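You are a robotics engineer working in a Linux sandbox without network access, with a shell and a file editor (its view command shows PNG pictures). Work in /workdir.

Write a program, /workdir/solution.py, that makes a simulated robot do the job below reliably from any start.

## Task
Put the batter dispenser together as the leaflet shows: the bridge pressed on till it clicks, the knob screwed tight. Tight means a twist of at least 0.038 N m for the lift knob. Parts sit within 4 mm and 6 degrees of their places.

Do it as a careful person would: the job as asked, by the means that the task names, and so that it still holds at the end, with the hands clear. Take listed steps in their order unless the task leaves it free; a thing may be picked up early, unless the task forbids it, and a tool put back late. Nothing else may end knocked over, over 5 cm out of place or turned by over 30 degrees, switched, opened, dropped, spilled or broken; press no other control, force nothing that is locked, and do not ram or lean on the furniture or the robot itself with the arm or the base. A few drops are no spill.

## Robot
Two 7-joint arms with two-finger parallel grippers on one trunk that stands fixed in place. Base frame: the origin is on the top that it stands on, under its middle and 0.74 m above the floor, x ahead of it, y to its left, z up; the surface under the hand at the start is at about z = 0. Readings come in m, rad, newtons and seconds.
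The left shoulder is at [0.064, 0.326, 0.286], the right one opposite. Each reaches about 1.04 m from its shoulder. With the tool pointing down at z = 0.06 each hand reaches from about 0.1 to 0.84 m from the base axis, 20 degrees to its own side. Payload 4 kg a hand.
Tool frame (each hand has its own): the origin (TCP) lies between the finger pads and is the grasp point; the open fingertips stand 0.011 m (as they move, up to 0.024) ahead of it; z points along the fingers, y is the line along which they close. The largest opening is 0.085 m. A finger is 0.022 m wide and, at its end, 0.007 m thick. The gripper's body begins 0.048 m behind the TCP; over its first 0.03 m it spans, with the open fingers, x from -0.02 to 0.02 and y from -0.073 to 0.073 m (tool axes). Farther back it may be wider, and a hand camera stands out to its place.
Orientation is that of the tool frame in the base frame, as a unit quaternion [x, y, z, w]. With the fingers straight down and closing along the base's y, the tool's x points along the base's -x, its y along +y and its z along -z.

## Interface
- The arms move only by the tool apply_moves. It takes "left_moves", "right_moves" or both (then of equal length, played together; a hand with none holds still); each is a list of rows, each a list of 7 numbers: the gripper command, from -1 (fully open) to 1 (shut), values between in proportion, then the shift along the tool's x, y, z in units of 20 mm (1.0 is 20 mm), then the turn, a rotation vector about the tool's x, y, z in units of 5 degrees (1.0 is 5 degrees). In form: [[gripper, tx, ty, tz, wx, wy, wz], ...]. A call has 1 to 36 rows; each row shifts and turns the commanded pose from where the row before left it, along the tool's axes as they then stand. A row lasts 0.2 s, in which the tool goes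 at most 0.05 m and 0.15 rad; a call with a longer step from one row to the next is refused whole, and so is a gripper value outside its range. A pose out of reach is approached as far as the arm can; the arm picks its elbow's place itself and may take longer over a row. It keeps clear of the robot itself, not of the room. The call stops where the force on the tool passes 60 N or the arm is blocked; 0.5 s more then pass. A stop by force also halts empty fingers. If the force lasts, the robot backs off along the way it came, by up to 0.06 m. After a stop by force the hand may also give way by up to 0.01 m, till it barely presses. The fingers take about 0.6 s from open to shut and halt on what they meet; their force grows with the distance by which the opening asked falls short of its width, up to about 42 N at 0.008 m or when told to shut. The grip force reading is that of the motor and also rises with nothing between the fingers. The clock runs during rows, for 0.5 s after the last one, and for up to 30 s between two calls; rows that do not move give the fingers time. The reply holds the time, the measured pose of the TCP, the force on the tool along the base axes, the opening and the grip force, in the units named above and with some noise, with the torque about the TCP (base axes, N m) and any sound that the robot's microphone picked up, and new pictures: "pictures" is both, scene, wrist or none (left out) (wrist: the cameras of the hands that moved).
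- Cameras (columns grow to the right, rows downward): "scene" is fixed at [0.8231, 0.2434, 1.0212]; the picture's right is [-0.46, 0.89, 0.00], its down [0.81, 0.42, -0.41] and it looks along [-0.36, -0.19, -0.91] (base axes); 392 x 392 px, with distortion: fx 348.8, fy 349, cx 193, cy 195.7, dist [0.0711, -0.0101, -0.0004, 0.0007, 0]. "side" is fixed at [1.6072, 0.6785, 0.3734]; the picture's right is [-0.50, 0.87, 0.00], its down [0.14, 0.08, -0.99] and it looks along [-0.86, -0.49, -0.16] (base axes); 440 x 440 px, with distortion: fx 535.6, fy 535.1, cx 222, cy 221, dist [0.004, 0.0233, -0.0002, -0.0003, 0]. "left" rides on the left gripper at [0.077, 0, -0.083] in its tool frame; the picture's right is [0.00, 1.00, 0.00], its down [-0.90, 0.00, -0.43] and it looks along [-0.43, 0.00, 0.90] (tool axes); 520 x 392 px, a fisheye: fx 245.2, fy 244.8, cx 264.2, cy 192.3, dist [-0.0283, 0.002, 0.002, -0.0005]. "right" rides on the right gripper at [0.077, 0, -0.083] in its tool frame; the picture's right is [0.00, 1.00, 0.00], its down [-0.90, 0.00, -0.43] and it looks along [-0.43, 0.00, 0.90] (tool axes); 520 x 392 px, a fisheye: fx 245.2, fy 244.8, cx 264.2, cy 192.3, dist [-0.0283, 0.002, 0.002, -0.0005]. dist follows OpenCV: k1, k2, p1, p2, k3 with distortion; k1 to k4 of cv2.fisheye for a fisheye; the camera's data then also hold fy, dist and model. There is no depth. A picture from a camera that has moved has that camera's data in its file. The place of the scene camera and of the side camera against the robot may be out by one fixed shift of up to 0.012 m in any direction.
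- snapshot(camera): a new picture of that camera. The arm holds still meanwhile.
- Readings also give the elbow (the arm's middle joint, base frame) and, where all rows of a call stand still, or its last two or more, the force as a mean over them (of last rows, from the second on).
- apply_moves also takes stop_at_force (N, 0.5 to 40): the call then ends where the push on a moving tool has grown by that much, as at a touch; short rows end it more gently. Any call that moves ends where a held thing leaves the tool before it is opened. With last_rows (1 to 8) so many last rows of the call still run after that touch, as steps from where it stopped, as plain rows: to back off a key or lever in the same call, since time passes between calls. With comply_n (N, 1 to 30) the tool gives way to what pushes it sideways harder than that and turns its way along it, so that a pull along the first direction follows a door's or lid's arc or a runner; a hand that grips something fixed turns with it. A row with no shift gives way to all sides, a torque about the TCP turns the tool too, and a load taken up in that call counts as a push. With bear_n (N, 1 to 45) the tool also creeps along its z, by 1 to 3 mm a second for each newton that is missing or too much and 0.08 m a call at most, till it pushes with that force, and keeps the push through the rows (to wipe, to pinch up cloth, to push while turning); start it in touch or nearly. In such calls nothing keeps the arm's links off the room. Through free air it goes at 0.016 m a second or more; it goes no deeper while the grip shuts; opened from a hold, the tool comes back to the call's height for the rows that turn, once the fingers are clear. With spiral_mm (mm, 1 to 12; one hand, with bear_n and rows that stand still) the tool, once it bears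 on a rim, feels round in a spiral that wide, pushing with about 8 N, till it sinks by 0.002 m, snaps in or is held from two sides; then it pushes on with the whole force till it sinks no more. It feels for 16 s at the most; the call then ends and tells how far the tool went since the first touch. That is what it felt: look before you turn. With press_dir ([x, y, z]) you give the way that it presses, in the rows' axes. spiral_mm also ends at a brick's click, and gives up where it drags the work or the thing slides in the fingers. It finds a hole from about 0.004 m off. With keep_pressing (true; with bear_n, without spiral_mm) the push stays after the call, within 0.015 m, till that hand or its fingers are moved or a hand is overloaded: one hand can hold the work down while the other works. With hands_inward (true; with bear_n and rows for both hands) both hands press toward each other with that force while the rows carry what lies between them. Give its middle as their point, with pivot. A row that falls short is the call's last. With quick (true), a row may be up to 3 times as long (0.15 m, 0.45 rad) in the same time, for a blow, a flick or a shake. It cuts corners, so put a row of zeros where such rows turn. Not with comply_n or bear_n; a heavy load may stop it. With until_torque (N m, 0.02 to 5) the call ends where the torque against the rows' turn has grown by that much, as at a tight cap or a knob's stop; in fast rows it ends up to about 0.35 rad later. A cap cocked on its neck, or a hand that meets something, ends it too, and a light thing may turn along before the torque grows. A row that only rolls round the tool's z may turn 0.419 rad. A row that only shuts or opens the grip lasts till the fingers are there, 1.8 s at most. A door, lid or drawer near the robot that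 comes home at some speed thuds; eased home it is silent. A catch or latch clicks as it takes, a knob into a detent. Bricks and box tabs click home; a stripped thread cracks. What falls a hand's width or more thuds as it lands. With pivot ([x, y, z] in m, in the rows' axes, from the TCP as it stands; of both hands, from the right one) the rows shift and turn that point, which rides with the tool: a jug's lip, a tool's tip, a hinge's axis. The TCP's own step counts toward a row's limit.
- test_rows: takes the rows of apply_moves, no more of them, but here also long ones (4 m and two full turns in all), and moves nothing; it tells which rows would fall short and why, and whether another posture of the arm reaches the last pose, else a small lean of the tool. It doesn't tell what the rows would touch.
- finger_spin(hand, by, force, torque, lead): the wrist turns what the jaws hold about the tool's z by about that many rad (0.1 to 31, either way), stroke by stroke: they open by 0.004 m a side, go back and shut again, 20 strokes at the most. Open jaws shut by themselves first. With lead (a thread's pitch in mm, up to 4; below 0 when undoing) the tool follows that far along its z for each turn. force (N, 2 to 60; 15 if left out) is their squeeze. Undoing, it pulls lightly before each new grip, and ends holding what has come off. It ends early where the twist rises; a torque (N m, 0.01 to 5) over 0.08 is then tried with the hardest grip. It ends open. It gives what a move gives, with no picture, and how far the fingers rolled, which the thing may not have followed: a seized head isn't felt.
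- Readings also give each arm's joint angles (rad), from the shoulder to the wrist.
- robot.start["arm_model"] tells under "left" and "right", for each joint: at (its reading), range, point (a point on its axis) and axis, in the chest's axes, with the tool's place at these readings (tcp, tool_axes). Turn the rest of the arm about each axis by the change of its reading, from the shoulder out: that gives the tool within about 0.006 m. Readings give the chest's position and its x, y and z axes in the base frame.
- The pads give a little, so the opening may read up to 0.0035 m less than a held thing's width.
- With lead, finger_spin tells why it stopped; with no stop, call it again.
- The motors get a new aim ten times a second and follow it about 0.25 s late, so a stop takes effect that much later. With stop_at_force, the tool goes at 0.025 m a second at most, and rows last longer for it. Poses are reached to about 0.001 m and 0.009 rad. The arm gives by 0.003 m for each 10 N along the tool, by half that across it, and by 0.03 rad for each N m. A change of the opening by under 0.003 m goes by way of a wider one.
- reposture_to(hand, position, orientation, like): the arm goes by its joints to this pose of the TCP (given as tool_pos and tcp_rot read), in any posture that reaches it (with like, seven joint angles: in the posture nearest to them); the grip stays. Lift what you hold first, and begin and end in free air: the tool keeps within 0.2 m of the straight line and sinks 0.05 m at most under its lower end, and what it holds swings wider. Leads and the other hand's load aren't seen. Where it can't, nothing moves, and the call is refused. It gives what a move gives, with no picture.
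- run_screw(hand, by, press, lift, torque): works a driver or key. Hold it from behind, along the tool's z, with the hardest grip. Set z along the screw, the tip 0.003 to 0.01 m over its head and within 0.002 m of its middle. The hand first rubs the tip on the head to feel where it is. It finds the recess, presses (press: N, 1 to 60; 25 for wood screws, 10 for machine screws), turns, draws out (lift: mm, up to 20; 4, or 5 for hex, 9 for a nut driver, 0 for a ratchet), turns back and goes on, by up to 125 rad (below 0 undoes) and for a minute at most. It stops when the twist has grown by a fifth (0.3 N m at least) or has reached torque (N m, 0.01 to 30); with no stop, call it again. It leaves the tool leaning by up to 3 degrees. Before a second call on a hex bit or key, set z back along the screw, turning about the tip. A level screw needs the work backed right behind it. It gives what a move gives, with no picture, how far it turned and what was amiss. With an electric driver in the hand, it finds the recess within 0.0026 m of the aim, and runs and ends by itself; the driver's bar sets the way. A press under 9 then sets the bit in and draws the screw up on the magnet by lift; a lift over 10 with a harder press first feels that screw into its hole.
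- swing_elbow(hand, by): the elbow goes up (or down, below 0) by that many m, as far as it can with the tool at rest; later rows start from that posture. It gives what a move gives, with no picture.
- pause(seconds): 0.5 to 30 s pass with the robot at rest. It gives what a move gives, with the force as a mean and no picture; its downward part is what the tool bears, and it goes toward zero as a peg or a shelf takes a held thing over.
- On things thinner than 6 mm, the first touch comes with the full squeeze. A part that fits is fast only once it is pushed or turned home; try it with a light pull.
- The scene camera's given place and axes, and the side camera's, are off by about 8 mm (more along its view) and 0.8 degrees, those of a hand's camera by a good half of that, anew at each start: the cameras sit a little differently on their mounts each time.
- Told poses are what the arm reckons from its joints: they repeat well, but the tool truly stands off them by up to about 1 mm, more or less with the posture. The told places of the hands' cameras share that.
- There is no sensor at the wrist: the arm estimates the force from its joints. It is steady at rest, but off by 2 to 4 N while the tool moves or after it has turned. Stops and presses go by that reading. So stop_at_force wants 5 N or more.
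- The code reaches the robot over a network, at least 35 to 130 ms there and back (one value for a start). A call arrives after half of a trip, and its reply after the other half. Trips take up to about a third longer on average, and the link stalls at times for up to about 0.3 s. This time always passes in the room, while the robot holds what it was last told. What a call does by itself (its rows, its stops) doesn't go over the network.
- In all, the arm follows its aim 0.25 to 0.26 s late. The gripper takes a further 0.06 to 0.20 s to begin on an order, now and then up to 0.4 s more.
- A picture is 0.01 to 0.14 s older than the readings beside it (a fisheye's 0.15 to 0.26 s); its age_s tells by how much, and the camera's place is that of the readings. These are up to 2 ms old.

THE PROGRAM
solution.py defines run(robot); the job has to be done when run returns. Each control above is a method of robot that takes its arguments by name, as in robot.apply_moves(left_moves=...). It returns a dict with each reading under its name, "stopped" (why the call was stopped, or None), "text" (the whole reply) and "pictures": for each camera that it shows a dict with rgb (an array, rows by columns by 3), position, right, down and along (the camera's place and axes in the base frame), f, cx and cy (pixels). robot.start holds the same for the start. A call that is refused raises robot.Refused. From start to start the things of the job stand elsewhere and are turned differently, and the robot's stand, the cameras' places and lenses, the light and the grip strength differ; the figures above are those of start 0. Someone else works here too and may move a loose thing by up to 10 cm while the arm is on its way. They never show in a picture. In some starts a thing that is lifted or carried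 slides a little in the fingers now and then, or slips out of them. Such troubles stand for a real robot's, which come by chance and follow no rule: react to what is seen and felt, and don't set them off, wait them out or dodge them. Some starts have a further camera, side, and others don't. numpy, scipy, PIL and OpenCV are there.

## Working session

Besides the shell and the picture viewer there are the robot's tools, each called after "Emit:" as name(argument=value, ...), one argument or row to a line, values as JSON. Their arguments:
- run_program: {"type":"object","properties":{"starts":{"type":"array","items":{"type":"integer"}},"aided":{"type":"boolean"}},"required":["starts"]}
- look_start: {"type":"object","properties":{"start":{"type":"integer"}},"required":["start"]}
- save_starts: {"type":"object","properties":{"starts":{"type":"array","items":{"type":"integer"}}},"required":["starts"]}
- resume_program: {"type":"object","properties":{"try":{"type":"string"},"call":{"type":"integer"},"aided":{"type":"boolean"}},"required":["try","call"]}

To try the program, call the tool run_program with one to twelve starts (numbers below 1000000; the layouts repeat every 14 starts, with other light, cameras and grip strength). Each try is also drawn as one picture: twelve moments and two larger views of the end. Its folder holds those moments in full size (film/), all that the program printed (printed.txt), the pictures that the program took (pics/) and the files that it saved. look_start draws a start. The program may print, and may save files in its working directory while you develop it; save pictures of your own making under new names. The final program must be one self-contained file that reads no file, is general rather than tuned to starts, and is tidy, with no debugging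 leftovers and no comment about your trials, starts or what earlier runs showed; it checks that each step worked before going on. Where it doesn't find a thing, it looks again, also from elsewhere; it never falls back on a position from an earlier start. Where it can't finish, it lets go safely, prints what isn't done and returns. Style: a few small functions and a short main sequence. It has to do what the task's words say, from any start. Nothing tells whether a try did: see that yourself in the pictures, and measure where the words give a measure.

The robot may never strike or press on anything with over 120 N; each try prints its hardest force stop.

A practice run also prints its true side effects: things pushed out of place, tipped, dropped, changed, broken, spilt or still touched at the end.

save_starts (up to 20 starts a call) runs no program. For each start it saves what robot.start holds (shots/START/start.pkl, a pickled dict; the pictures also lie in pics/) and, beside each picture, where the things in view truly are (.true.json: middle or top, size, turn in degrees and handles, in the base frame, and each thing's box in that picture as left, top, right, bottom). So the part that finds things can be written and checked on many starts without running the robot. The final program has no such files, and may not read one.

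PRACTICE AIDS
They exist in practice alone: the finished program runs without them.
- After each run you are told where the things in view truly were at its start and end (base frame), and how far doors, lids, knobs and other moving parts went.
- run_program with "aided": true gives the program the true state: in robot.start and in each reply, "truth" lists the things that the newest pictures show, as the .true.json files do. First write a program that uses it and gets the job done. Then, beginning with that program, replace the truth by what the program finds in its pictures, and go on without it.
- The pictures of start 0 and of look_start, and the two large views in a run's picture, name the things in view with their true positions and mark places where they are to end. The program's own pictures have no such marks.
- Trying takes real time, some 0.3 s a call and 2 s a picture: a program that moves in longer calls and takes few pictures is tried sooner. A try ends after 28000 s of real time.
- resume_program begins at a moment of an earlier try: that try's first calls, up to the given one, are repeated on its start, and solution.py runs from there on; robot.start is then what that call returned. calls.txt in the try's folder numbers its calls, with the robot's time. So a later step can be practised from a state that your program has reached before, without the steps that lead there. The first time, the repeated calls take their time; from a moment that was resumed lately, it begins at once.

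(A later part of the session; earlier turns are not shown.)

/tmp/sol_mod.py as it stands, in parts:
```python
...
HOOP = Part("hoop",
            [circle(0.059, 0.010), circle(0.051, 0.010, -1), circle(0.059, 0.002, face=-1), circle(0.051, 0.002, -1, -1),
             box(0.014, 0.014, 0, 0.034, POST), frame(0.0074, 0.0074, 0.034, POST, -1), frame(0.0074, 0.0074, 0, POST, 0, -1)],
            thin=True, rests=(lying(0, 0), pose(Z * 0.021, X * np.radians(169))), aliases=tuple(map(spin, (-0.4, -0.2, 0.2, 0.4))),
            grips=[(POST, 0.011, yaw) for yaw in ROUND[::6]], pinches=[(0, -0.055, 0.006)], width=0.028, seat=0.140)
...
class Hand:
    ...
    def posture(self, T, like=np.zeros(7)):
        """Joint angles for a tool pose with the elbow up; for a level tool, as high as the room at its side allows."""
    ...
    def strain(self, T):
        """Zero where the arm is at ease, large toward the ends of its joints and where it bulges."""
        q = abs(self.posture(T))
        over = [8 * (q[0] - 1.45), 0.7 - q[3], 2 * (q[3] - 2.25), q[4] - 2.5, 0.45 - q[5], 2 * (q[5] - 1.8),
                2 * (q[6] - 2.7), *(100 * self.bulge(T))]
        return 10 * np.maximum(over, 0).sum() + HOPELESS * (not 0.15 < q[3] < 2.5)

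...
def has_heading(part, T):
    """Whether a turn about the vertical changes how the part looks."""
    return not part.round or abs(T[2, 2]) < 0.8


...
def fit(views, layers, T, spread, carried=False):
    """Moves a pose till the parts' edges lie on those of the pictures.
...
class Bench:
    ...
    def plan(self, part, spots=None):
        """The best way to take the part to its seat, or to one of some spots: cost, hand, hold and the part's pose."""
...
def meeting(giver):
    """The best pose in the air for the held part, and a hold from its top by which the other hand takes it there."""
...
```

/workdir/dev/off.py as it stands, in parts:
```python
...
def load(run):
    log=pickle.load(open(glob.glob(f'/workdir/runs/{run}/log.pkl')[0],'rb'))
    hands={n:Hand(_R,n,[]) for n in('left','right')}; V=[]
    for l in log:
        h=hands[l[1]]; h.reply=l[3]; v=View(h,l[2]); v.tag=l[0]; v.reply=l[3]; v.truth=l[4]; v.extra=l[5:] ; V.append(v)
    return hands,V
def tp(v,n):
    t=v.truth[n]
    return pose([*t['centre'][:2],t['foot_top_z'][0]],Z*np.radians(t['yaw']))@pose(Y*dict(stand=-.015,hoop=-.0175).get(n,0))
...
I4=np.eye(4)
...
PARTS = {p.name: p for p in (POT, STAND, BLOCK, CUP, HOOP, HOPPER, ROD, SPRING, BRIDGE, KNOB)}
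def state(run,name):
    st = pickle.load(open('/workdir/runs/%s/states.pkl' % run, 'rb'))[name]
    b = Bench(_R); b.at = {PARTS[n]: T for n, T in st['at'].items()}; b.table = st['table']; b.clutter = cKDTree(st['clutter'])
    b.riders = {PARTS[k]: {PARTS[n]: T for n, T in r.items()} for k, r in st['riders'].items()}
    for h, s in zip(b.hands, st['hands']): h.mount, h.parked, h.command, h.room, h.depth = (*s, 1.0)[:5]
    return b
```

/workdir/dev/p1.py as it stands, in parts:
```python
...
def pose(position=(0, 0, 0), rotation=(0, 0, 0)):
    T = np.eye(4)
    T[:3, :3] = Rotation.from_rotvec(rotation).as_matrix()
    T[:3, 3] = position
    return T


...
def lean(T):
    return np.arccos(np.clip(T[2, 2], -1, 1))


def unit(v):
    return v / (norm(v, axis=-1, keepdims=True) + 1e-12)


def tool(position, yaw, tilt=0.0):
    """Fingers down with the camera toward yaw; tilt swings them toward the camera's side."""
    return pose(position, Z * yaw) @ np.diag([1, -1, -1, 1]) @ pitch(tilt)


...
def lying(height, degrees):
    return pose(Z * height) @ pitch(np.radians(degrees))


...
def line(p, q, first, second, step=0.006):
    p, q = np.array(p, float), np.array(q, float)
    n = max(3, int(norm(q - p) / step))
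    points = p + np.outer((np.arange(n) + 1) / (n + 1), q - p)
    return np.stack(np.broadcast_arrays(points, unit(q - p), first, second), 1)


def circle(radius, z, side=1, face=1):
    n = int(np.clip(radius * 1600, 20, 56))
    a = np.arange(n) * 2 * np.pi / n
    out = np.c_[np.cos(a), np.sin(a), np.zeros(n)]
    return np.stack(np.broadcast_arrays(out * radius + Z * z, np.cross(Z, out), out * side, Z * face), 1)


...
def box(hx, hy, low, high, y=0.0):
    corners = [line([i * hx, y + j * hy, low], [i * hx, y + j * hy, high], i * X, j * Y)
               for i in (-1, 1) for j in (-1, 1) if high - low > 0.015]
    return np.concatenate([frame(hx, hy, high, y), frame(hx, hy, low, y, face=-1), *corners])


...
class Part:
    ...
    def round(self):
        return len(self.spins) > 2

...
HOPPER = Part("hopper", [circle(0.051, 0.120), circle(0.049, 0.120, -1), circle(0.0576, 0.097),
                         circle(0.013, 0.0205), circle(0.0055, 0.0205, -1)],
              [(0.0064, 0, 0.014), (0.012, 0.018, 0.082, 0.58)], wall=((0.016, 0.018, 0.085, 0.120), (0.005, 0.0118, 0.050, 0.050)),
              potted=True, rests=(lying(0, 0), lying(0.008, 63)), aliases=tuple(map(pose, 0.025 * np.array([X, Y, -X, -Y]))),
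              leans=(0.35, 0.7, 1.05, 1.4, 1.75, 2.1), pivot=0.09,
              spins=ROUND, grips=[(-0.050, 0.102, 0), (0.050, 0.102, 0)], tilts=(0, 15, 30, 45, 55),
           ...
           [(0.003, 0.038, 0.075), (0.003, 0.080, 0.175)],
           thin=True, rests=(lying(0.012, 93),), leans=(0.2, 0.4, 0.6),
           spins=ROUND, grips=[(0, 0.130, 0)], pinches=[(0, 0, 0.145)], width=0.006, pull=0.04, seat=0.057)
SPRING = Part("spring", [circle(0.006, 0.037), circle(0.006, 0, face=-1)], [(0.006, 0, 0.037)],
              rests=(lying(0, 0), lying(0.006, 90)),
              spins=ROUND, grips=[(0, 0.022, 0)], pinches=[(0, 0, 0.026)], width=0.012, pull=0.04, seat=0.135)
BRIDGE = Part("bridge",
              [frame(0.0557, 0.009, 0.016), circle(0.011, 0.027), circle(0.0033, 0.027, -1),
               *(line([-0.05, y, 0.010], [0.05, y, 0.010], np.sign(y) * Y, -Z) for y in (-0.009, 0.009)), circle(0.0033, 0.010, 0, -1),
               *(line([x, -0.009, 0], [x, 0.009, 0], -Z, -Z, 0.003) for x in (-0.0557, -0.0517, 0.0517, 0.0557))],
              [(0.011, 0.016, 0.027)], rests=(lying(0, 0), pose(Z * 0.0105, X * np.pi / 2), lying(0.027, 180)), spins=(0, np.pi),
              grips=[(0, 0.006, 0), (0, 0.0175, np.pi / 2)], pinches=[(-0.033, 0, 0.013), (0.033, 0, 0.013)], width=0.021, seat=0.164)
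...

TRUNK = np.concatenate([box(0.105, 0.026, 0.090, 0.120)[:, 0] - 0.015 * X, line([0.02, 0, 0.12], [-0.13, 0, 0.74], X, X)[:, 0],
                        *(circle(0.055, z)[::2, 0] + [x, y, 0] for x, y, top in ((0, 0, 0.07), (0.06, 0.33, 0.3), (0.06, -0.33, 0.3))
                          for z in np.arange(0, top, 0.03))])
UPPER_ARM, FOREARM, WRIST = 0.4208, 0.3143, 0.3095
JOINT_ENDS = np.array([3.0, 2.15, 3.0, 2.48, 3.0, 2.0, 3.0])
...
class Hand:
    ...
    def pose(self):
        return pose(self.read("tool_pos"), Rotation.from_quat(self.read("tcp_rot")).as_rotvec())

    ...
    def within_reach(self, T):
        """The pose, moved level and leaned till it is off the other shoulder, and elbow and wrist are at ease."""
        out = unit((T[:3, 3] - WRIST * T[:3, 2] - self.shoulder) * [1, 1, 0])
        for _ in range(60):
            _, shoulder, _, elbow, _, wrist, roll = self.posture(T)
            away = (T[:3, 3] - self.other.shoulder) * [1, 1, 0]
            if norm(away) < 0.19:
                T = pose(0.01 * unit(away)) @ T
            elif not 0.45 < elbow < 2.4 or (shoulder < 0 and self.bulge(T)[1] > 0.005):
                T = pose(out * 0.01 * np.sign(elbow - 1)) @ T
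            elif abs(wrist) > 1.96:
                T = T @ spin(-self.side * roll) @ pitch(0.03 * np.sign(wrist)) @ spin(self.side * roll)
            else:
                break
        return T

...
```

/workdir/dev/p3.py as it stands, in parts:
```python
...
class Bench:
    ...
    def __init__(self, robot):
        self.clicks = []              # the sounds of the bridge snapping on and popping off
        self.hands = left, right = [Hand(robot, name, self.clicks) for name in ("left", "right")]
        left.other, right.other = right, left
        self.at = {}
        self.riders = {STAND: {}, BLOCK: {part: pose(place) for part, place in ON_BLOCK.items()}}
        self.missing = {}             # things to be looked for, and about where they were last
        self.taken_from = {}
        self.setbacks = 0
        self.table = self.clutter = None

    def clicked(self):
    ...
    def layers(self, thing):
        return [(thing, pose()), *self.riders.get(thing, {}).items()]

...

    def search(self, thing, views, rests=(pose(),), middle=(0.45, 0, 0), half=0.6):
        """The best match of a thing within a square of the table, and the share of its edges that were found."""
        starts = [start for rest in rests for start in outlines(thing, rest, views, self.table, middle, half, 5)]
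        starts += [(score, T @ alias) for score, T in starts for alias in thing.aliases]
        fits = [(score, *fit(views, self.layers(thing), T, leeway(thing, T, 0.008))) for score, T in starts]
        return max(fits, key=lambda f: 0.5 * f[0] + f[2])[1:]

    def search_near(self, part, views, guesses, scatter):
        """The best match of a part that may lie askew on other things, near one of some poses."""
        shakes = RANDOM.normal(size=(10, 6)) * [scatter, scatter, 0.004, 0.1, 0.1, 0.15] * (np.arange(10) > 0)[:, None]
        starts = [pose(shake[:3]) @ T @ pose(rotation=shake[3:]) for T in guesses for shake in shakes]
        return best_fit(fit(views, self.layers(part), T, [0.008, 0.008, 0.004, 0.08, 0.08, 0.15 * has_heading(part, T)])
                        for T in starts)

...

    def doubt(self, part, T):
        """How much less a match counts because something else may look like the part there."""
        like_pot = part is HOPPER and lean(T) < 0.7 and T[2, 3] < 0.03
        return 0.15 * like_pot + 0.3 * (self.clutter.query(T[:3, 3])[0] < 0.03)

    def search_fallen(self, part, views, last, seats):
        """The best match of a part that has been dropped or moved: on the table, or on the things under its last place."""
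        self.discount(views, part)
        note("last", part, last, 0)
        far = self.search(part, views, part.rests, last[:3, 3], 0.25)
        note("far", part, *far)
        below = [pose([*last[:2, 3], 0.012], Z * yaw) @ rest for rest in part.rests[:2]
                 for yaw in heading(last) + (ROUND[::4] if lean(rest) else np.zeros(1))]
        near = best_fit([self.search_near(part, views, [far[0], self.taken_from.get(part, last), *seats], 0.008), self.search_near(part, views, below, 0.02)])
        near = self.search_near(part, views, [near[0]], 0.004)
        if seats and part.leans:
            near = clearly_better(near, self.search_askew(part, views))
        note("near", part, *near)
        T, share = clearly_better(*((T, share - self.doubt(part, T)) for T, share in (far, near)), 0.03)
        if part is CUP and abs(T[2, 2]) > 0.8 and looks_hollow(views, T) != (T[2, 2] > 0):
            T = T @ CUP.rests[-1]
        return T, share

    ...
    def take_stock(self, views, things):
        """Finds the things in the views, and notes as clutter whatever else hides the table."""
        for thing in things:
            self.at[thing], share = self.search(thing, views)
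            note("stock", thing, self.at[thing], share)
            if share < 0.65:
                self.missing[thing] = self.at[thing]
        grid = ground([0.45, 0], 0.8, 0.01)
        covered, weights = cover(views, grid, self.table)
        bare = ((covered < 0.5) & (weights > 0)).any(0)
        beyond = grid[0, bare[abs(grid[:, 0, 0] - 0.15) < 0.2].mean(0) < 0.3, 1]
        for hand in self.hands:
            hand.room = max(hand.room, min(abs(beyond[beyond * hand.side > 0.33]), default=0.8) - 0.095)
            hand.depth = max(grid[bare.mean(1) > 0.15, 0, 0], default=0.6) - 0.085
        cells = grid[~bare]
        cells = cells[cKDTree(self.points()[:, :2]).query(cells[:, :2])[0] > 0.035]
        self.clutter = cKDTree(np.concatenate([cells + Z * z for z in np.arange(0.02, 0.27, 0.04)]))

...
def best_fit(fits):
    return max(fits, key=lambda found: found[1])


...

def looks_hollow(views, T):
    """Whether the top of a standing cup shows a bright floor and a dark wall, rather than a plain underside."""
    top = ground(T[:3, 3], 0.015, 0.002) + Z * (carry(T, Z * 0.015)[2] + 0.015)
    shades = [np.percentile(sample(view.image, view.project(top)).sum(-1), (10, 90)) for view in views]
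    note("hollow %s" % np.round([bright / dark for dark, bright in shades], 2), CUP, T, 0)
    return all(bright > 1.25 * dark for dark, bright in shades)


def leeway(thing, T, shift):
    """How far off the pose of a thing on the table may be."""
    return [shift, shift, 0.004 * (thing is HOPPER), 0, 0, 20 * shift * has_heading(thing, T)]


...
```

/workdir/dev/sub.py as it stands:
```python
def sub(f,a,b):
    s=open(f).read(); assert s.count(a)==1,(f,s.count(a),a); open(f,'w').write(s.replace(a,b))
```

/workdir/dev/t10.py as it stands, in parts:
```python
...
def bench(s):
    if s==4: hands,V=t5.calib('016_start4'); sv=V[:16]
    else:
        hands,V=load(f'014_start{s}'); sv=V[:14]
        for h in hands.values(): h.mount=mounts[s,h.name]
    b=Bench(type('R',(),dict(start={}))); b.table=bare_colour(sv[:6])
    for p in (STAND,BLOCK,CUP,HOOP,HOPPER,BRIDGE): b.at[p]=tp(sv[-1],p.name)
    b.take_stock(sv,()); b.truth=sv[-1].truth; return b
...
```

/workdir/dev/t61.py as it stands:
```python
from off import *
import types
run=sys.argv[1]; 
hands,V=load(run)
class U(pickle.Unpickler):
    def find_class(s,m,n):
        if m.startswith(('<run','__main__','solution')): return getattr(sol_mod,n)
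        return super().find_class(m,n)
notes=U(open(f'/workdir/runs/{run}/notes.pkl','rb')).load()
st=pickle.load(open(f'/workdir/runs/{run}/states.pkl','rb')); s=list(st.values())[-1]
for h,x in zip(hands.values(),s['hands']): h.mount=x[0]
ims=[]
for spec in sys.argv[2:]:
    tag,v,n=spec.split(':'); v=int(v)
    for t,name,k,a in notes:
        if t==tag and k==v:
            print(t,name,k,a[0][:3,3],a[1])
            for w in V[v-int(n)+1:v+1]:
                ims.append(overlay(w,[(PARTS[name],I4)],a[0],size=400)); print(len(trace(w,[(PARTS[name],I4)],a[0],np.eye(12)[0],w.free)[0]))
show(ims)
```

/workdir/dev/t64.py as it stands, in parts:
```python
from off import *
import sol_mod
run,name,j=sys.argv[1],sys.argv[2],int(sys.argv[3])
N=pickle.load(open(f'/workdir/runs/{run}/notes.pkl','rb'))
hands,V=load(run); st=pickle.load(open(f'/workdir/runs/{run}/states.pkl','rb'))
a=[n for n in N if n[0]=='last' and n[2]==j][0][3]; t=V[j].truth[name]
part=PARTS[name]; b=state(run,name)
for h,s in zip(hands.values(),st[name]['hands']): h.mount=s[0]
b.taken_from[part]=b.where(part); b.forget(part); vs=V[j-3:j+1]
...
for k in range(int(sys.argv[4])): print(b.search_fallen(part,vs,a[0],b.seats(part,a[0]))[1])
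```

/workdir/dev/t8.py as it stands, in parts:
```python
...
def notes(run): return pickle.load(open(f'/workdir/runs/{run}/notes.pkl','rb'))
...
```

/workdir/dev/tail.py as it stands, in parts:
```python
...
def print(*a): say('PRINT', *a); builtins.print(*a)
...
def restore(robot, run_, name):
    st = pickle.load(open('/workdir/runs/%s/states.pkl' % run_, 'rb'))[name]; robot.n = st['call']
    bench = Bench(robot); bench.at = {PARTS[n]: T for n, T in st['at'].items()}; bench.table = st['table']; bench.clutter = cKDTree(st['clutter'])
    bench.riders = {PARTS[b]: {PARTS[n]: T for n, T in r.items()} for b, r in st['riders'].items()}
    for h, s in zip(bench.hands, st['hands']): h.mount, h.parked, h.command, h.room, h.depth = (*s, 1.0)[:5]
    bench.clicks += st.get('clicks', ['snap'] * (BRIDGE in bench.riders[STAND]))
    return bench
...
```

```bash
cd /workdir/dev; python - <<'E'
from sub import sub
sub('p1.py','''TRUNK = np.concatenate([box(0.105, 0.026, 0.090, 0.120)[:, 0] - 0.015 * X, line([0.02, 0, 0.12], [-0.13, 0, 0.74], X, X)[:, 0],
                        *(circle(0.055, z)[::2, 0] + [x, y, 0] for x, y, top in ((0, 0, 0.07), (0.06, 0.33, 0.3), (0.06, -0.33, 0.3))
                          for z in np.arange(0, top, 0.03))])
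''','''COLUMNS = (0, 0, 0.07), (0.06, 0.33, 0.3), (0.06, -0.33, 0.3)  # the tops of the robot's three feet
TRUNK = np.concatenate([box(0.105, 0.026, 0.090, 0.120)[:, 0] - 0.015 * X, line([0.02, 0, 0.12], [-0.13, 0, 0.74], X, X)[:, 0],
                        *(circle(0.055, z)[::2, 0] + [x, y, 0] for x, y, top in COLUMNS for z in np.arange(0, top, 0.03))])
''')
sub('p1.py','''           thin=True, rests=(lying(0.012, 93),), leans''','''           thin=True, rests=(lying(0.012, 93),), aliases=(pose(Z * 0.018), pose(Z * -0.018)), leans''')
sub('p3.py','''        self.table = self.clutter = None
''','''        self.table = None
        self.clutter = cKDTree(np.concatenate([circle(0.03, 0.02)[:, 0] + [x, y, 0] for x, y, _ in COLUMNS]))
''')
sub('p3.py','''    def search(self, thing, views''','''    def match(self, thing, views, T, spread):
        """A fit, which counts less where clutter or the robot's feet may look like the thing."""
        T, share = fit(views, self.layers(thing), T, spread)
        return T, share - 0.3 * (self.clutter.query(T[:3, 3])[0] < 0.03)

    def search(self, thing, views''')
sub('p3.py','(score, *fit(views, self.layers(thing), T, leeway(thing, T, 0.008)))','(score, *self.match(thing, views, T, leeway(thing, T, 0.008)))')
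sub('p3.py','''        return best_fit(fit(views, self.layers(part), T, [0.008, 0.008, 0.004, 0.08, 0.08, 0.15 * has_heading(part, T)])
                        for T in starts)''','''        return best_fit(self.match(part, views, T, [0.008, 0.008, 0.004, 0.08, 0.08, 0.15 * has_heading(part, T)]) for T in starts)''')
sub('p3.py','''    def doubt(self, part, T):
        """How much less a match counts because something else may look like the part there."""
        like_pot = part is HOPPER and lean(T) < 0.7 and T[2, 3] < 0.03
        return 0.15 * like_pot + 0.3 * (self.clutter.query(T[:3, 3])[0] < 0.03)

''','')
sub('p3.py','(T, share - self.doubt(part, T))','(T, share - 0.15 * like_pot(part, T))')
sub('p3.py','''def looks_hollow(views, T):''','''def like_pot(part, T):
    """Whether an empty pot could be taken for the part in this pose."""
    return part is HOPPER and lean(T) < 0.7 and T[2, 3] < 0.03


def looks_hollow(views, T):''')
sub('p3.py','np.concatenate([cells + Z * z for z in np.arange(0.02, 0.27, 0.04)])','np.concatenate([self.clutter.data, *(cells + Z * z for z in np.arange(0.02, 0.27, 0.04))])')
sub('off.py',"b.clutter = cKDTree(st['clutter'])","b.clutter = cKDTree(np.r_[b.clutter.data,st['clutter']])")
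E
python t64.py 038_start90 cup 23 2; python t64.py 038_start90 cup 35 1; python t64.py 033_start44 rod 57 2;  python t64.py 038_start92 rod 48 2; python t64.py 034_start69 hopper 57 1
```

```text
   last 0.00 [  1.   2. 178.] lean 0
   far 0.35 [185. -89. -15.] lean 0
   near 0.56 [ 0.  3. -2.] lean 7
   hollow [4.91 3.14 2.98 4.89] 0.00 [ 0.  3. -2.] lean 7
0.5597883597883598
   last 0.00 [  1.   2. 178.] lean 0
   far 0.35 [185. -89. -15.] lean 0
   near 0.55 [-0.  4. -2.] lean 7
   hollow [5.04 3.15 2.94 4.91] 0.00 [-0.  4. -2.] lean 7
0.5534759358288771
   last 0.00 [  2. 247.  -5.] lean 90
   far 0.21 [-230.   25.   -5.] lean 90
   near 0.27 [-234.   27.   -8.] lean 79
0.2660377358490566
   last 0.00 [127.  -6. 290.] lean 0
   far 0.62 [47.  4. -2.] lean 93
   near 0.83 [5. 2. 2.] lean 98
0.8320879120879121
   last 0.00 [127.  -6. 290.] lean 0
   far 0.62 [47.  4. -2.] lean 93
   near 0.63 [ 45.   2. -11.] lean 91
0.618181818181818
   last 0.00 [ 125. -185.  290.] lean 0
   far 0.70 [-33. -34.  -1.] lean 93
   near 0.79 [-12. -12.   1.] lean 82
0.7898089171974523
   last 0.00 [ 125. -185.  290.] lean 0
   far 0.70 [-33. -34.  -1.] lean 93
   near 0.79 [-12. -12.   2.] lean 83
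0.7898089171974523
   last 0.00 [ 406.  -64. -122.] lean 0
   far 0.53 [ 402.  -71. -115.] lean 0
   near 0.63 [ 410.  -67. -117.] lean 10
0.48235294117647054
```

```bash
cd /workdir/dev; grep -A14 "last rod" ../runs/038_start92/dev.txt | cut -c1-200; python t61.py 038_start92 near:48:4 far:48:4
```

```text
last rod #285 v48 0.00 ERR[ 125. -185.  290.] lean 0/93
far rod #285 v48 0.70 ERR[-33. -34.  -1.] lean 93/93
near rod #285 v48 0.78 ERR[-12. -14.   4.] lean 87/93
   #294 639s apply_moves near rod right hand out of reach, approached as far as the arm can: row 6 (row 6: the arm would meet the robot's body; short by 0.029 m and 0.0 rad)
   #297 641s apply_moves near rod right hand out of reach, approached as far as the arm can: row 2 (row 2: the arm would meet the robot's body; short by 0.026 m and 0.0 rad)
   #300 643s apply_moves near rod right hand out of reach, approached as far as the arm can: row 1 (row 1: the arm would meet the robot's body; short by 0.028 m and 0.0 rad)
last rod #302 v52 0.00 ERR[-12. -14.   4.] lean 87/93
far rod #302 v52 0.90 ERR[ 3. -1. -1.] lean 93/93
near rod #302 v52 0.91 ERR[ 4.  1. -5.] lean 97/93

plan rod right cost 62.2 tilt 93

plan rod right cost 64.6 tilt 93
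locate rod #308 v53 0.90 ERR[ 2. -1. -1.] lean 93/93
locate rod #311 v54 0.81 ERR[ 1. -0. -1.] lean 93/93
gripped rod #316 676s r [0.0019 0.1531 0.0251] F [-0.5  0.2 -0.5] M -0.150 w 0.0061 37.7 true [0.042, 0.193, 0.007] [-0.013, 0.028] -42.0 93
low way rod #318 679s r [0.0022 0.1531 0.1055] F [-0.9 -0.2  0. ] M -0.180 w 0.0061 37.8 true [0.042, 0.193, 0.088] [0.068, 0.108] -42.0 93 off [-121.    84.5 -238.4]
in hand rod #330 v55 0.89 err(0.8 -1.1 0.8) tilt 0.7/2 d [-0.4  0.4 -0. ] [0.  0.  0.3]
refine hopper #330 v55 0.00 err(0.4 0.3 0.4) tilt 0.4/1
   #333 718s apply_moves refine hopper stopped in row 22 (right hand): the force on the tool changed by as much as was asked; the commanded pose now lies on the row's line, as far along as the tool go
stuck rod #333 718s r [ 0.245  -0.0149  0.2182] F [-0.9  1.  -0.5] M -0.020 w 0.0057 38.4 true [0.233, 0.003, 0.163] [0.074, 0.251] 172.0 1 off [-0.9  1.2 17.7]
near rod 48 [-0.0317  0.1169  0.0076] 0.7777777777777778
115
134
144
57
far rod 48 [-0.047   0.0922  0.012 ] 0.7037037037037037
113
136
143
47
```

View /tmp/m1.png

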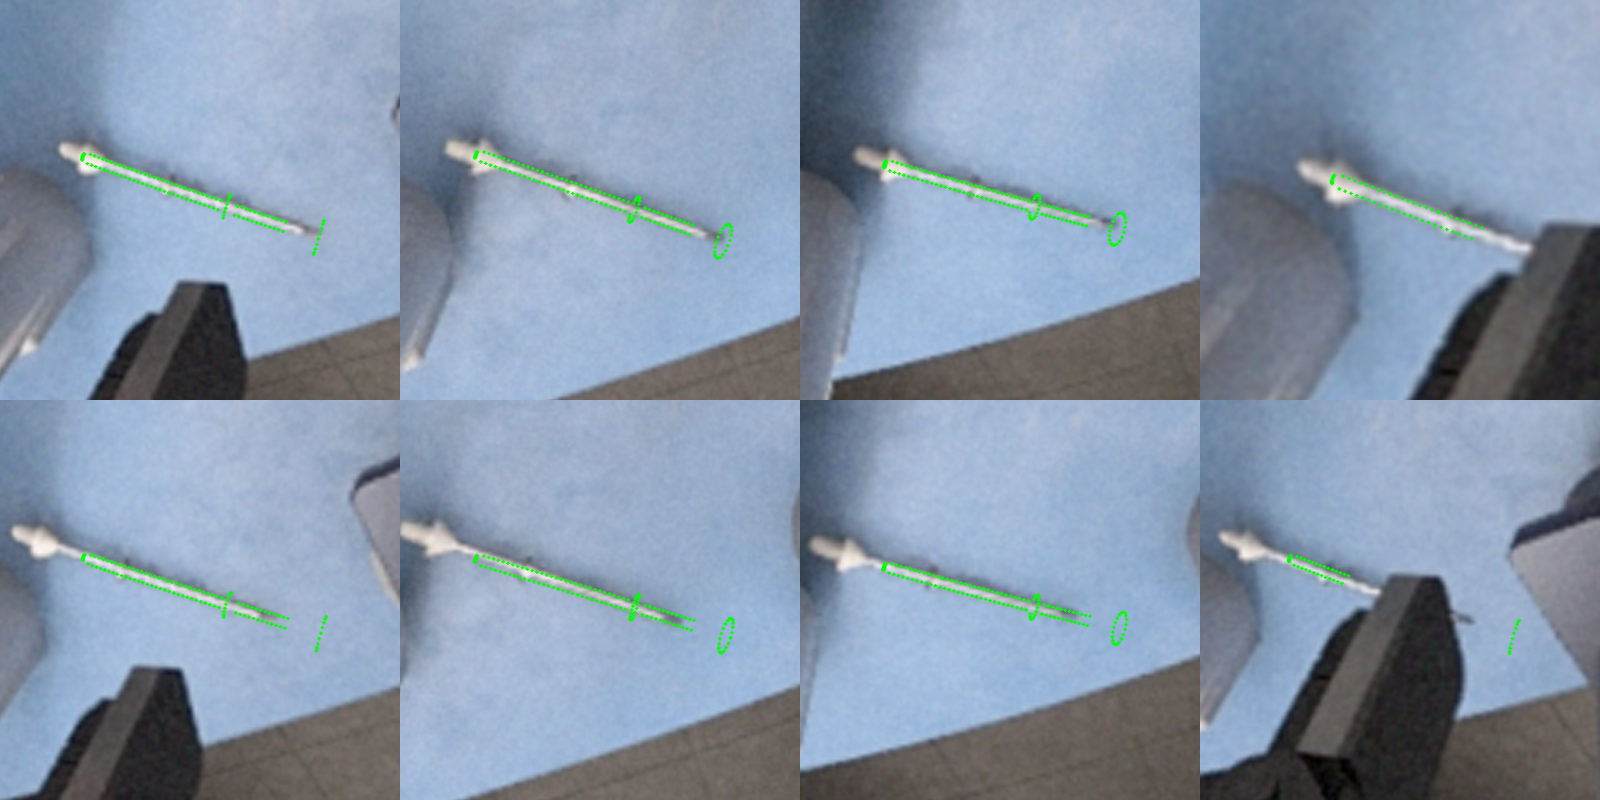

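```bash
cd /workdir/dev; python - <<'E'
from sub import sub
sub('p1.py','''rests=(lying(0.012, 93),), aliases=(pose(Z * 0.018), pose(Z * -0.018)), leans=(0.2, 0.4, 0.6),
''','''rests=(lying(0.012, 93),), leans=(0.2, 0.4, 0.6),
           aliases=tuple(lying(0, -93) @ pose(X * (shift + 0.176 * flip), Z * np.pi * flip) @ lying(0, 93)
                         for shift in (-0.04, -0.02, 0, 0.02, 0.04) for flip in (0, 1)),
''')
sub('p1.py','''            away = (T[:3, 3] - self.other.shoulder) * [1, 1, 0]
            if norm(away) < 0.19:
                T = pose(0.01 * unit(away)) @ T
''','''            away = min(((T[:3, 3] - point) * [1, 1, 0] for point in (self.other.shoulder, -0.08 * X)), key=norm)
            if norm(away) < 0.18:
                T = pose(0.01 * unit(away)) @ T
''')
sub('p1.py','till it is off the other shoulder, and elbow','till it is off the robot, and elbow')
E
python t64.py 033_start44 rod 57 2;  python t64.py 038_start92 rod 48 2; cat > t65.py <<'E'
# nominal bridge / hoop fits: logged share vs the share with the present model
from off import *
import collections
R=collections.defaultdict(list)
for f in sorted(glob.glob('/workdir/runs/035_*/notes.pkl')):
    run=f.split('/')[-2]; N=pickle.load(open(f,'rb')); hands,V=load(run); st=pickle.load(open(f'/workdir/runs/{run}/states.pkl','rb'))
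    for h,s in zip(hands.values(),st['cup']['hands']): h.mount=s[0]
    for tag,name,j,a in N:
        if name!='bridge' or tag not in('locate','seat','refine','stock'): continue
        vs=V[:16] if tag=='stock' else V[j-1:j+1] if tag=='seat' or (tag=='refine' and V[j].tool[2,2]<-.5) else V[j:j+1]
        T,s=fit(vs,[(BRIDGE,I4)],a[0],[.001,.001,.0005,0,0,.04]); U=tp(V[j],'bridge')
        R[tag+str(len(vs))].append((a[1],s,1e3*norm((a[0]-U)[:2,3]),1e3*norm((T-U)[:2,3]),1e3*norm((T-a[0])[:3,3])))
for k,r in R.items(): r=np.array(r); print(k,len(r),'mean',r.mean(0).round(2),'min',r.min(0).round(2),'max',r.max(0).round(2))
E
python t65.py
```

```text
   last 0.00 [127.  -6. 290.] lean 0
   far 0.81 [-1.  4. -1.] lean 93
   near 0.84 [-1.  4. -5.] lean 96
0.8134490238611713
   last 0.00 [127.  -6. 290.] lean 0
   far 0.81 [-1.  4. -1.] lean 93
   near 0.84 [-1.  4. -5.] lean 96
0.8134490238611713
   last 0.00 [ 125. -185.  290.] lean 0
   far 0.94 [-1.  3. -1.] lean 93
   near 0.96 [0. 2. 2.] lean 92
0.9418604651162791
   last 0.00 [ 125. -185.  290.] lean 0
   far 0.94 [-1.  3. -1.] lean 93
   near 0.97 [0. 2. 2.] lean 92
0.9418604651162791
stock16 12 mean [0.91 0.89 1.24 1.19 0.68] min [0.79 0.79 0.1  0.11 0.14] max [0.95 0.94 2.23 2.31 1.35]
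locate1 28 mean [0.9  0.87 0.95 0.93 0.14] min [0.68 0.66 0.07 0.14 0.02] max [1.   1.   1.66 1.6  0.36]
seat2 12 mean [0.87 0.85 1.03 1.   0.12] min [0.85 0.81 0.32 0.33 0.02] max [0.91 0.89 2.28 2.25 0.3 ]
refine1 12 mean [0.86 0.84 1.8  1.98 0.27] min [0.78 0.78 0.4  0.56 0.07] max [0.93 0.89 2.83 2.84 0.6 ]
refine2 28 mean [0.8  0.78 0.81 0.8  0.2 ] min [0.76 0.72 0.38 0.32 0.04] max [0.85 0.86 1.65 1.43 0.5 ]
```

```bash
cd /workdir/dev; python - <<'E'
from sub import sub
sub('tail.py',"    bench.clicks += st.get(","    for h in bench.hands: h.parked = h.pose[2, 3] > .8\n    bench.clicks += st.get(")
sub('tail.py',"bench.clutter = cKDTree(st['clutter'])","bench.clutter = cKDTree(np.r_[bench.clutter.data, st['clutter']])")
E
cat > t66.py <<'E'
from off import *
for run,name,T in (('038_start88','bridge',pose([.128,-.086,0],Z*2.5)@BRIDGE.rests[2]),('038_start93','bridge',pose([.34,-.166,0],Z*.9)@BRIDGE.rests[1]),('038_start89','hoop',pose([.25,.145,0],Z*1.1)@HOOP.rests[1]),('035_start81','hoop',pose([.6,-.1,0],Z*1.1)@HOOP.rests[1]),('035_start81','bridge',pose([.6,-.1,0],Z*1.1)@BRIDGE.rests[2])):
    b=state(run,name); part=PARTS[name]; b.at[part]=T
    for h in b.hands: h.reply={h.name+'_joint angles':np.zeros(7)}
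    c,hand,hold,U=b.plan(part,[T]); print(run,name,'cost %.1f'%c,hand.name,'tool z',(U@hold)[:3,2].round(2),'at',(U@hold)[:3,3].round(3), 'room',[h.room for h in b.hands],hand.depth)
    hand.load,hand.hold=part,hold
    for k in range(2):
        t0=time.time(); M,h2=meeting(hand)
        for h,W in ((hand,M@hold),(hand.other,M@h2)): print('    ',h.name,W[:3,3].round(2),'z',W[:3,2].round(2),'x',W[:3,0].round(2),'strain %.1f'%h.strain(W),h.posture(W).round(1))
        print('     hold',h2[:3,3].round(3),h2[:3,2].round(2),'%.1fs'%(time.time()-t0))
E
python t66.py; grep "== \|INJECTED\|^last" ../runs/038_start88/dev.txt ../runs/038_start89/dev.txt ../runs/038_start93/dev.txt | cut -c1-100 | grep -v "v[0-9][0-9][0-9]"
```

```text
038_start88 bridge cost 0.4 left tool z [-0. -0. -1.] at [ 0.154 -0.106  0.026] room [np.float64(0.6450000000000014), np.float64(0.43499999999999983)] 0.6550000000000009
     left [0.42 0.08 0.35] z [-0.17 -0.9  -0.4 ] x [-0.13  0.42 -0.9 ] strain 0.0 [-0.1  0.4  0.   1.9 -1.1  1.5 -1.1]
     right [0.42 0.03 0.41] z [-0.01  0.86 -0.5 ] x [-0.21 -0.49 -0.84] strain 0.0 [ 0.2  0.2 -0.   1.8 -1.2  1.2 -1.5]
     hold [-0.043  0.     0.024] [ 0.82  0.   -0.57] 1.3s
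     left [0.43 0.03 0.35] z [ 0.15 -0.89 -0.43] x [ 0.22  0.45 -0.86] strain 0.0 [ 0.1  0.2  0.   2.1 -1.4  1.1 -0.6]
     right [ 0.41 -0.02  0.41] z [ 0.09  0.88 -0.46] x [ 0.25 -0.47 -0.85] strain 0.0 [ 0.1  0.1 -0.   2.  -1.2  1.2 -0.9]
     hold [-0.043  0.     0.024] [ 0.82  0.   -0.57] 1.3s
038_start93 bridge cost 7.1 left tool z [ 0.21  0.27 -0.94] at [ 0.327 -0.203  0.027] room [np.float64(0.5550000000000013), np.float64(0.5349999999999999)] 0.5550000000000008
     left [ 0.39 -0.11  0.41] z [ 0.32 -0.3  -0.9 ] x [-0.88 -0.45 -0.16] strain 0.0 [1.  0.3 0.  1.3 0.1 1.1 1.7]
     right [ 0.46 -0.11  0.39] z [-0.01  0.9  -0.44] x [ 1.    0.01 -0.  ] strain 0.0 [-0.2  0.3 -0.   1.8 -1.1  1.5  0.6]
     hold [0.029 0.    0.027] [ 0.34  0.   -0.94] 2.6s
     left [0.4  0.08 0.42] z [-0.11 -0.74 -0.66] x [-0.96 -0.09  0.27] strain 0.0 [ 0.1  0.2  0.   1.7  2.3 -1.5 -0.1]
     right [0.45 0.04 0.39] z [ 0.05  0.57 -0.82] x [ 0.9  -0.38 -0.21] strain 0.0 [ 0.5  0.3 -0.   1.5 -0.6  1.1 -0.8]
     hold [0.029 0.    0.027] [ 0.34  0.   -0.94] 2.6s
038_start89 hoop cost 1.1 right tool z [ 0. -0. -1.] at [0.203 0.169 0.025] room [np.float64(0.6450000000000014), np.float64(0.43499999999999983)] 0.6550000000000009
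     right [ 0.44 -0.04  0.33] z [-0.32  0.93 -0.16] x [-0.89 -0.35 -0.29] strain 0.0 [ 0.   0.7 -0.   1.7 -1.2  1.7 -2. ]
     left [ 0.38 -0.01  0.47] z [ 0.45 -0.57 -0.69] x [-0.08  0.74 -0.66] strain 0.0 [ 0.7 -0.2 -0.   1.8 -0.2  0.7 -2.5]
     hold [0.    0.088 0.036] [-0.   -0.71 -0.71] 2.1s
     right [0.43 0.08 0.33] z [-0.16  0.97 -0.19] x [-0.98 -0.17 -0.07] strain 0.0 [ 0.3  0.6 -0.   1.9  1.6 -1.4  1. ]
     left [0.41 0.12 0.47] z [ 0.17 -0.69 -0.71] x [-0.07  0.71 -0.71] strain 0.0 [-0.  -0.  -0.   1.7 -0.8  1.4 -1.6]
     hold [0.    0.088 0.036] [-0.   -0.71 -0.71] 1.7s
035_start81 hoop cost 0.4 right tool z [ 0. -0. -1.] at [ 0.553 -0.076  0.025] room [0.345, np.float64(0.35499999999999976)] 1.1350000000000013
     right [0.45 0.   0.34] z [-0.37  0.83 -0.41] x [-0.8  -0.51 -0.31] strain 0.0 [ 0.2  0.6 -0.   1.5 -1.1  1.6 -2.2]
     left [0.37 0.05 0.45] z [ 0.6  -0.64 -0.48] x [-0.04  0.57 -0.82] strain 0.0 [ 0.  -0.4 -0.3  2.2 -1.1  0.6 -1.6]
     hold [0.    0.088 0.036] [-0.   -0.71 -0.71] 1.9s
     right [ 0.42 -0.01  0.43] z [ 0.51  0.81 -0.29] x [ 0.86 -0.51  0.1 ] strain 0.8 [ 0.3 -0.1  0.   2.3 -1.9  0.7  0.7]
     left [ 0.43 -0.03  0.3 ] z [-0.46 -0.84 -0.29] x [ 0.23  0.21 -0.95] strain 0.0 [ 0.2  0.7  0.   1.6 -1.1  1.6 -0.7]
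     hold [-0.     0.072  0.036] [ 0.    0.71 -0.71] 2.0s
035_start81 bridge cost 1.3 left tool z [-0. -0. -1.] at [ 0.615 -0.071  0.026] room [0.345, np.float64(0.35499999999999976)] 1.1350000000000013
     left [0.41 0.01 0.39] z [ 0.71 -0.52 -0.48] x [ 0.3   0.83 -0.46] strain 4.4 [ 0.1 -0.2 -0.6  2.3 -0.7 -0.  -1.6]
     right [0.45 0.05 0.36] z [-0.29  0.96  0.01] x [ 0.71  0.22 -0.66] strain 0.0 [ 0.2  0.7 -0.   1.7 -1.5  1.7  0.2]
     hold [0.025 0.    0.026] [ 0.71  0.   -0.71] 1.2s
     left [ 0.42 -0.09  0.35] z [ 0.06 -1.    0.07] x [0.02 0.07 1.  ] strain 0.0 [ 0.3  0.6  0.   2.2  1.2 -1.5 -0.3]
     right [ 0.42 -0.11  0.42] z [-0.05  0.51 -0.86] x [ 0.03 -0.86 -0.52] strain 0.0 [ 0.2  0.2 -0.   1.4 -0.5  1.5 -1.7]
     hold [ 0.043 -0.     0.024] [-0.82  0.   -0.57] 1.4s
../runs/038_start88/dev.txt:== cup from call 56
../runs/038_start88/dev.txt:last cup #94 v21 0.00 err(19.5 22.2 75.1) tilt 0.1/0
../runs/038_start88/dev.txt:last cup #132 v27 0.00 err(2.7 5.0 57.6) tilt 0.1/0
../runs/038_start88/dev.txt:== hoop from call 175
../runs/038_start88/dev.txt:== hopper from call 233
../runs/038_start88/dev.txt:   INJECTED DROP [0.3413, 0.4685, 0.345]
../runs/038_start88/dev.txt:last hopper #269 v45 0.00 err(-7.7 9.2 150.6) tilt 0.5/0
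../runs/038_start88/dev.txt:== rod from call 314
../runs/038_start88/dev.txt:== spring from call 353
../runs/038_start88/dev.txt:== bridge from call 398
../runs/038_start88/dev.txt:   INJECTED DROP [0.208, 0.0159, 0.2946]
../runs/038_start88/dev.txt:last bridge #436 v69 0.00 ERR[ 80. 102. 264.] lean 0/180
../runs/038_start88/dev.txt:last bridge #450 v73 0.00 ERR[-2. -1. -5.] lean 18/180
../runs/038_start88/dev.txt:last bridge #473 v78 0.00 ERR[-0. -1. -6.] lean 5/180
../runs/038_start88/dev.txt:last bridge #619 v90 0.00 ERR[ 2. -6.  0.] lean 0/180
../runs/038_start88/dev.txt:last bridge #642 v95 0.00 ERR[ 1. -1. -1.] lean 0/180
../runs/038_start89/dev.txt:== cup from call 58
../runs/038_start89/dev.txt:== hoop from call 105
../runs/038_start89/dev.txt:   INJECTED DROP [0.3147, 0.0378, 0.2446]
../runs/038_start89/dev.txt:last hoop #146 v27 0.00 ERR[-17. -73. 215.] lean 0/174
../runs/038_start89/dev.txt:last hoop #187 v39 0.00 ERR[-73. 101.   5.] lean 0/174
../runs/038_start89/dev.txt:last hoop #203 v43 0.00 ERR[-17. -73. 215.] lean 0/174
../runs/038_start89/dev.txt:last hoop #244 v55 0.00 ERR[-131.    7.    5.] lean 0/174
../runs/038_start89/dev.txt:last hoop #260 v59 0.00 ERR[-17. -73. 215.] lean 0/174
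../runs/038_start89/dev.txt:last hoop #300 v71 0.00 ERR[ 163. -465.    5.] lean 0/174
../runs/038_start89/dev.txt:last hoop #316 v75 0.00 ERR[-17. -73. 215.] lean 0/174
../runs/038_start89/dev.txt:last hoop #357 v87 0.00 ERR[-75. 100.   5.] lean 0/174
../runs/038_start89/dev.txt:last hoop #373 v91 0.00 ERR[-17. -73. 215.] lean 0/174
../runs/038_start89/dev.txt:== hopper from call 575
../runs/038_start93/dev.txt:== cup from call 60
../runs/038_start93/dev.txt:== hoop from call 100
../runs/038_start93/dev.txt:== hopper from call 142
../runs/038_start93/dev.txt:   INJECTED DROP [0.1574, -0.0411, 0.3362]
../runs/038_start93/dev.txt:last hopper #180 v33 0.00 ERR[  6. 102. 235.] lean 0/63
../runs/038_start93/dev.txt:== rod from call 256
../runs/038_start93/dev.txt:   INJECTED DROP [0.1427, -0.132, 0.3661]
../runs/038_start93/dev.txt:last rod #291 v48 0.00 ERR[-17.  93. 279.] lean 0/83
../runs/038_start93/dev.txt:== spring from call 369
../runs/038_start93/dev.txt:== bridge from call 420
../runs/038_start93/dev.txt:last bridge #443 v65 0.00 ERR[-46.  -5.   3.] lean 0/90
../runs/038_start93/dev.txt:last bridge #483 v77 0.00 ERR[ 3. -0.  3.] lean 0/90
../runs/038_start93/dev.txt:last bridge #506 v82 0.00 ERR[ 4. -0.  3.] lean 0/90
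../runs/038_start93/dev.txt:last bridge #546 v94 0.00 ERR[ 3. -0.  3.] lean 0/90
../runs/038_start93/dev.txt:last bridge #571 v99 0.00 ERR[6. 0. 7.] lean 9/90
```

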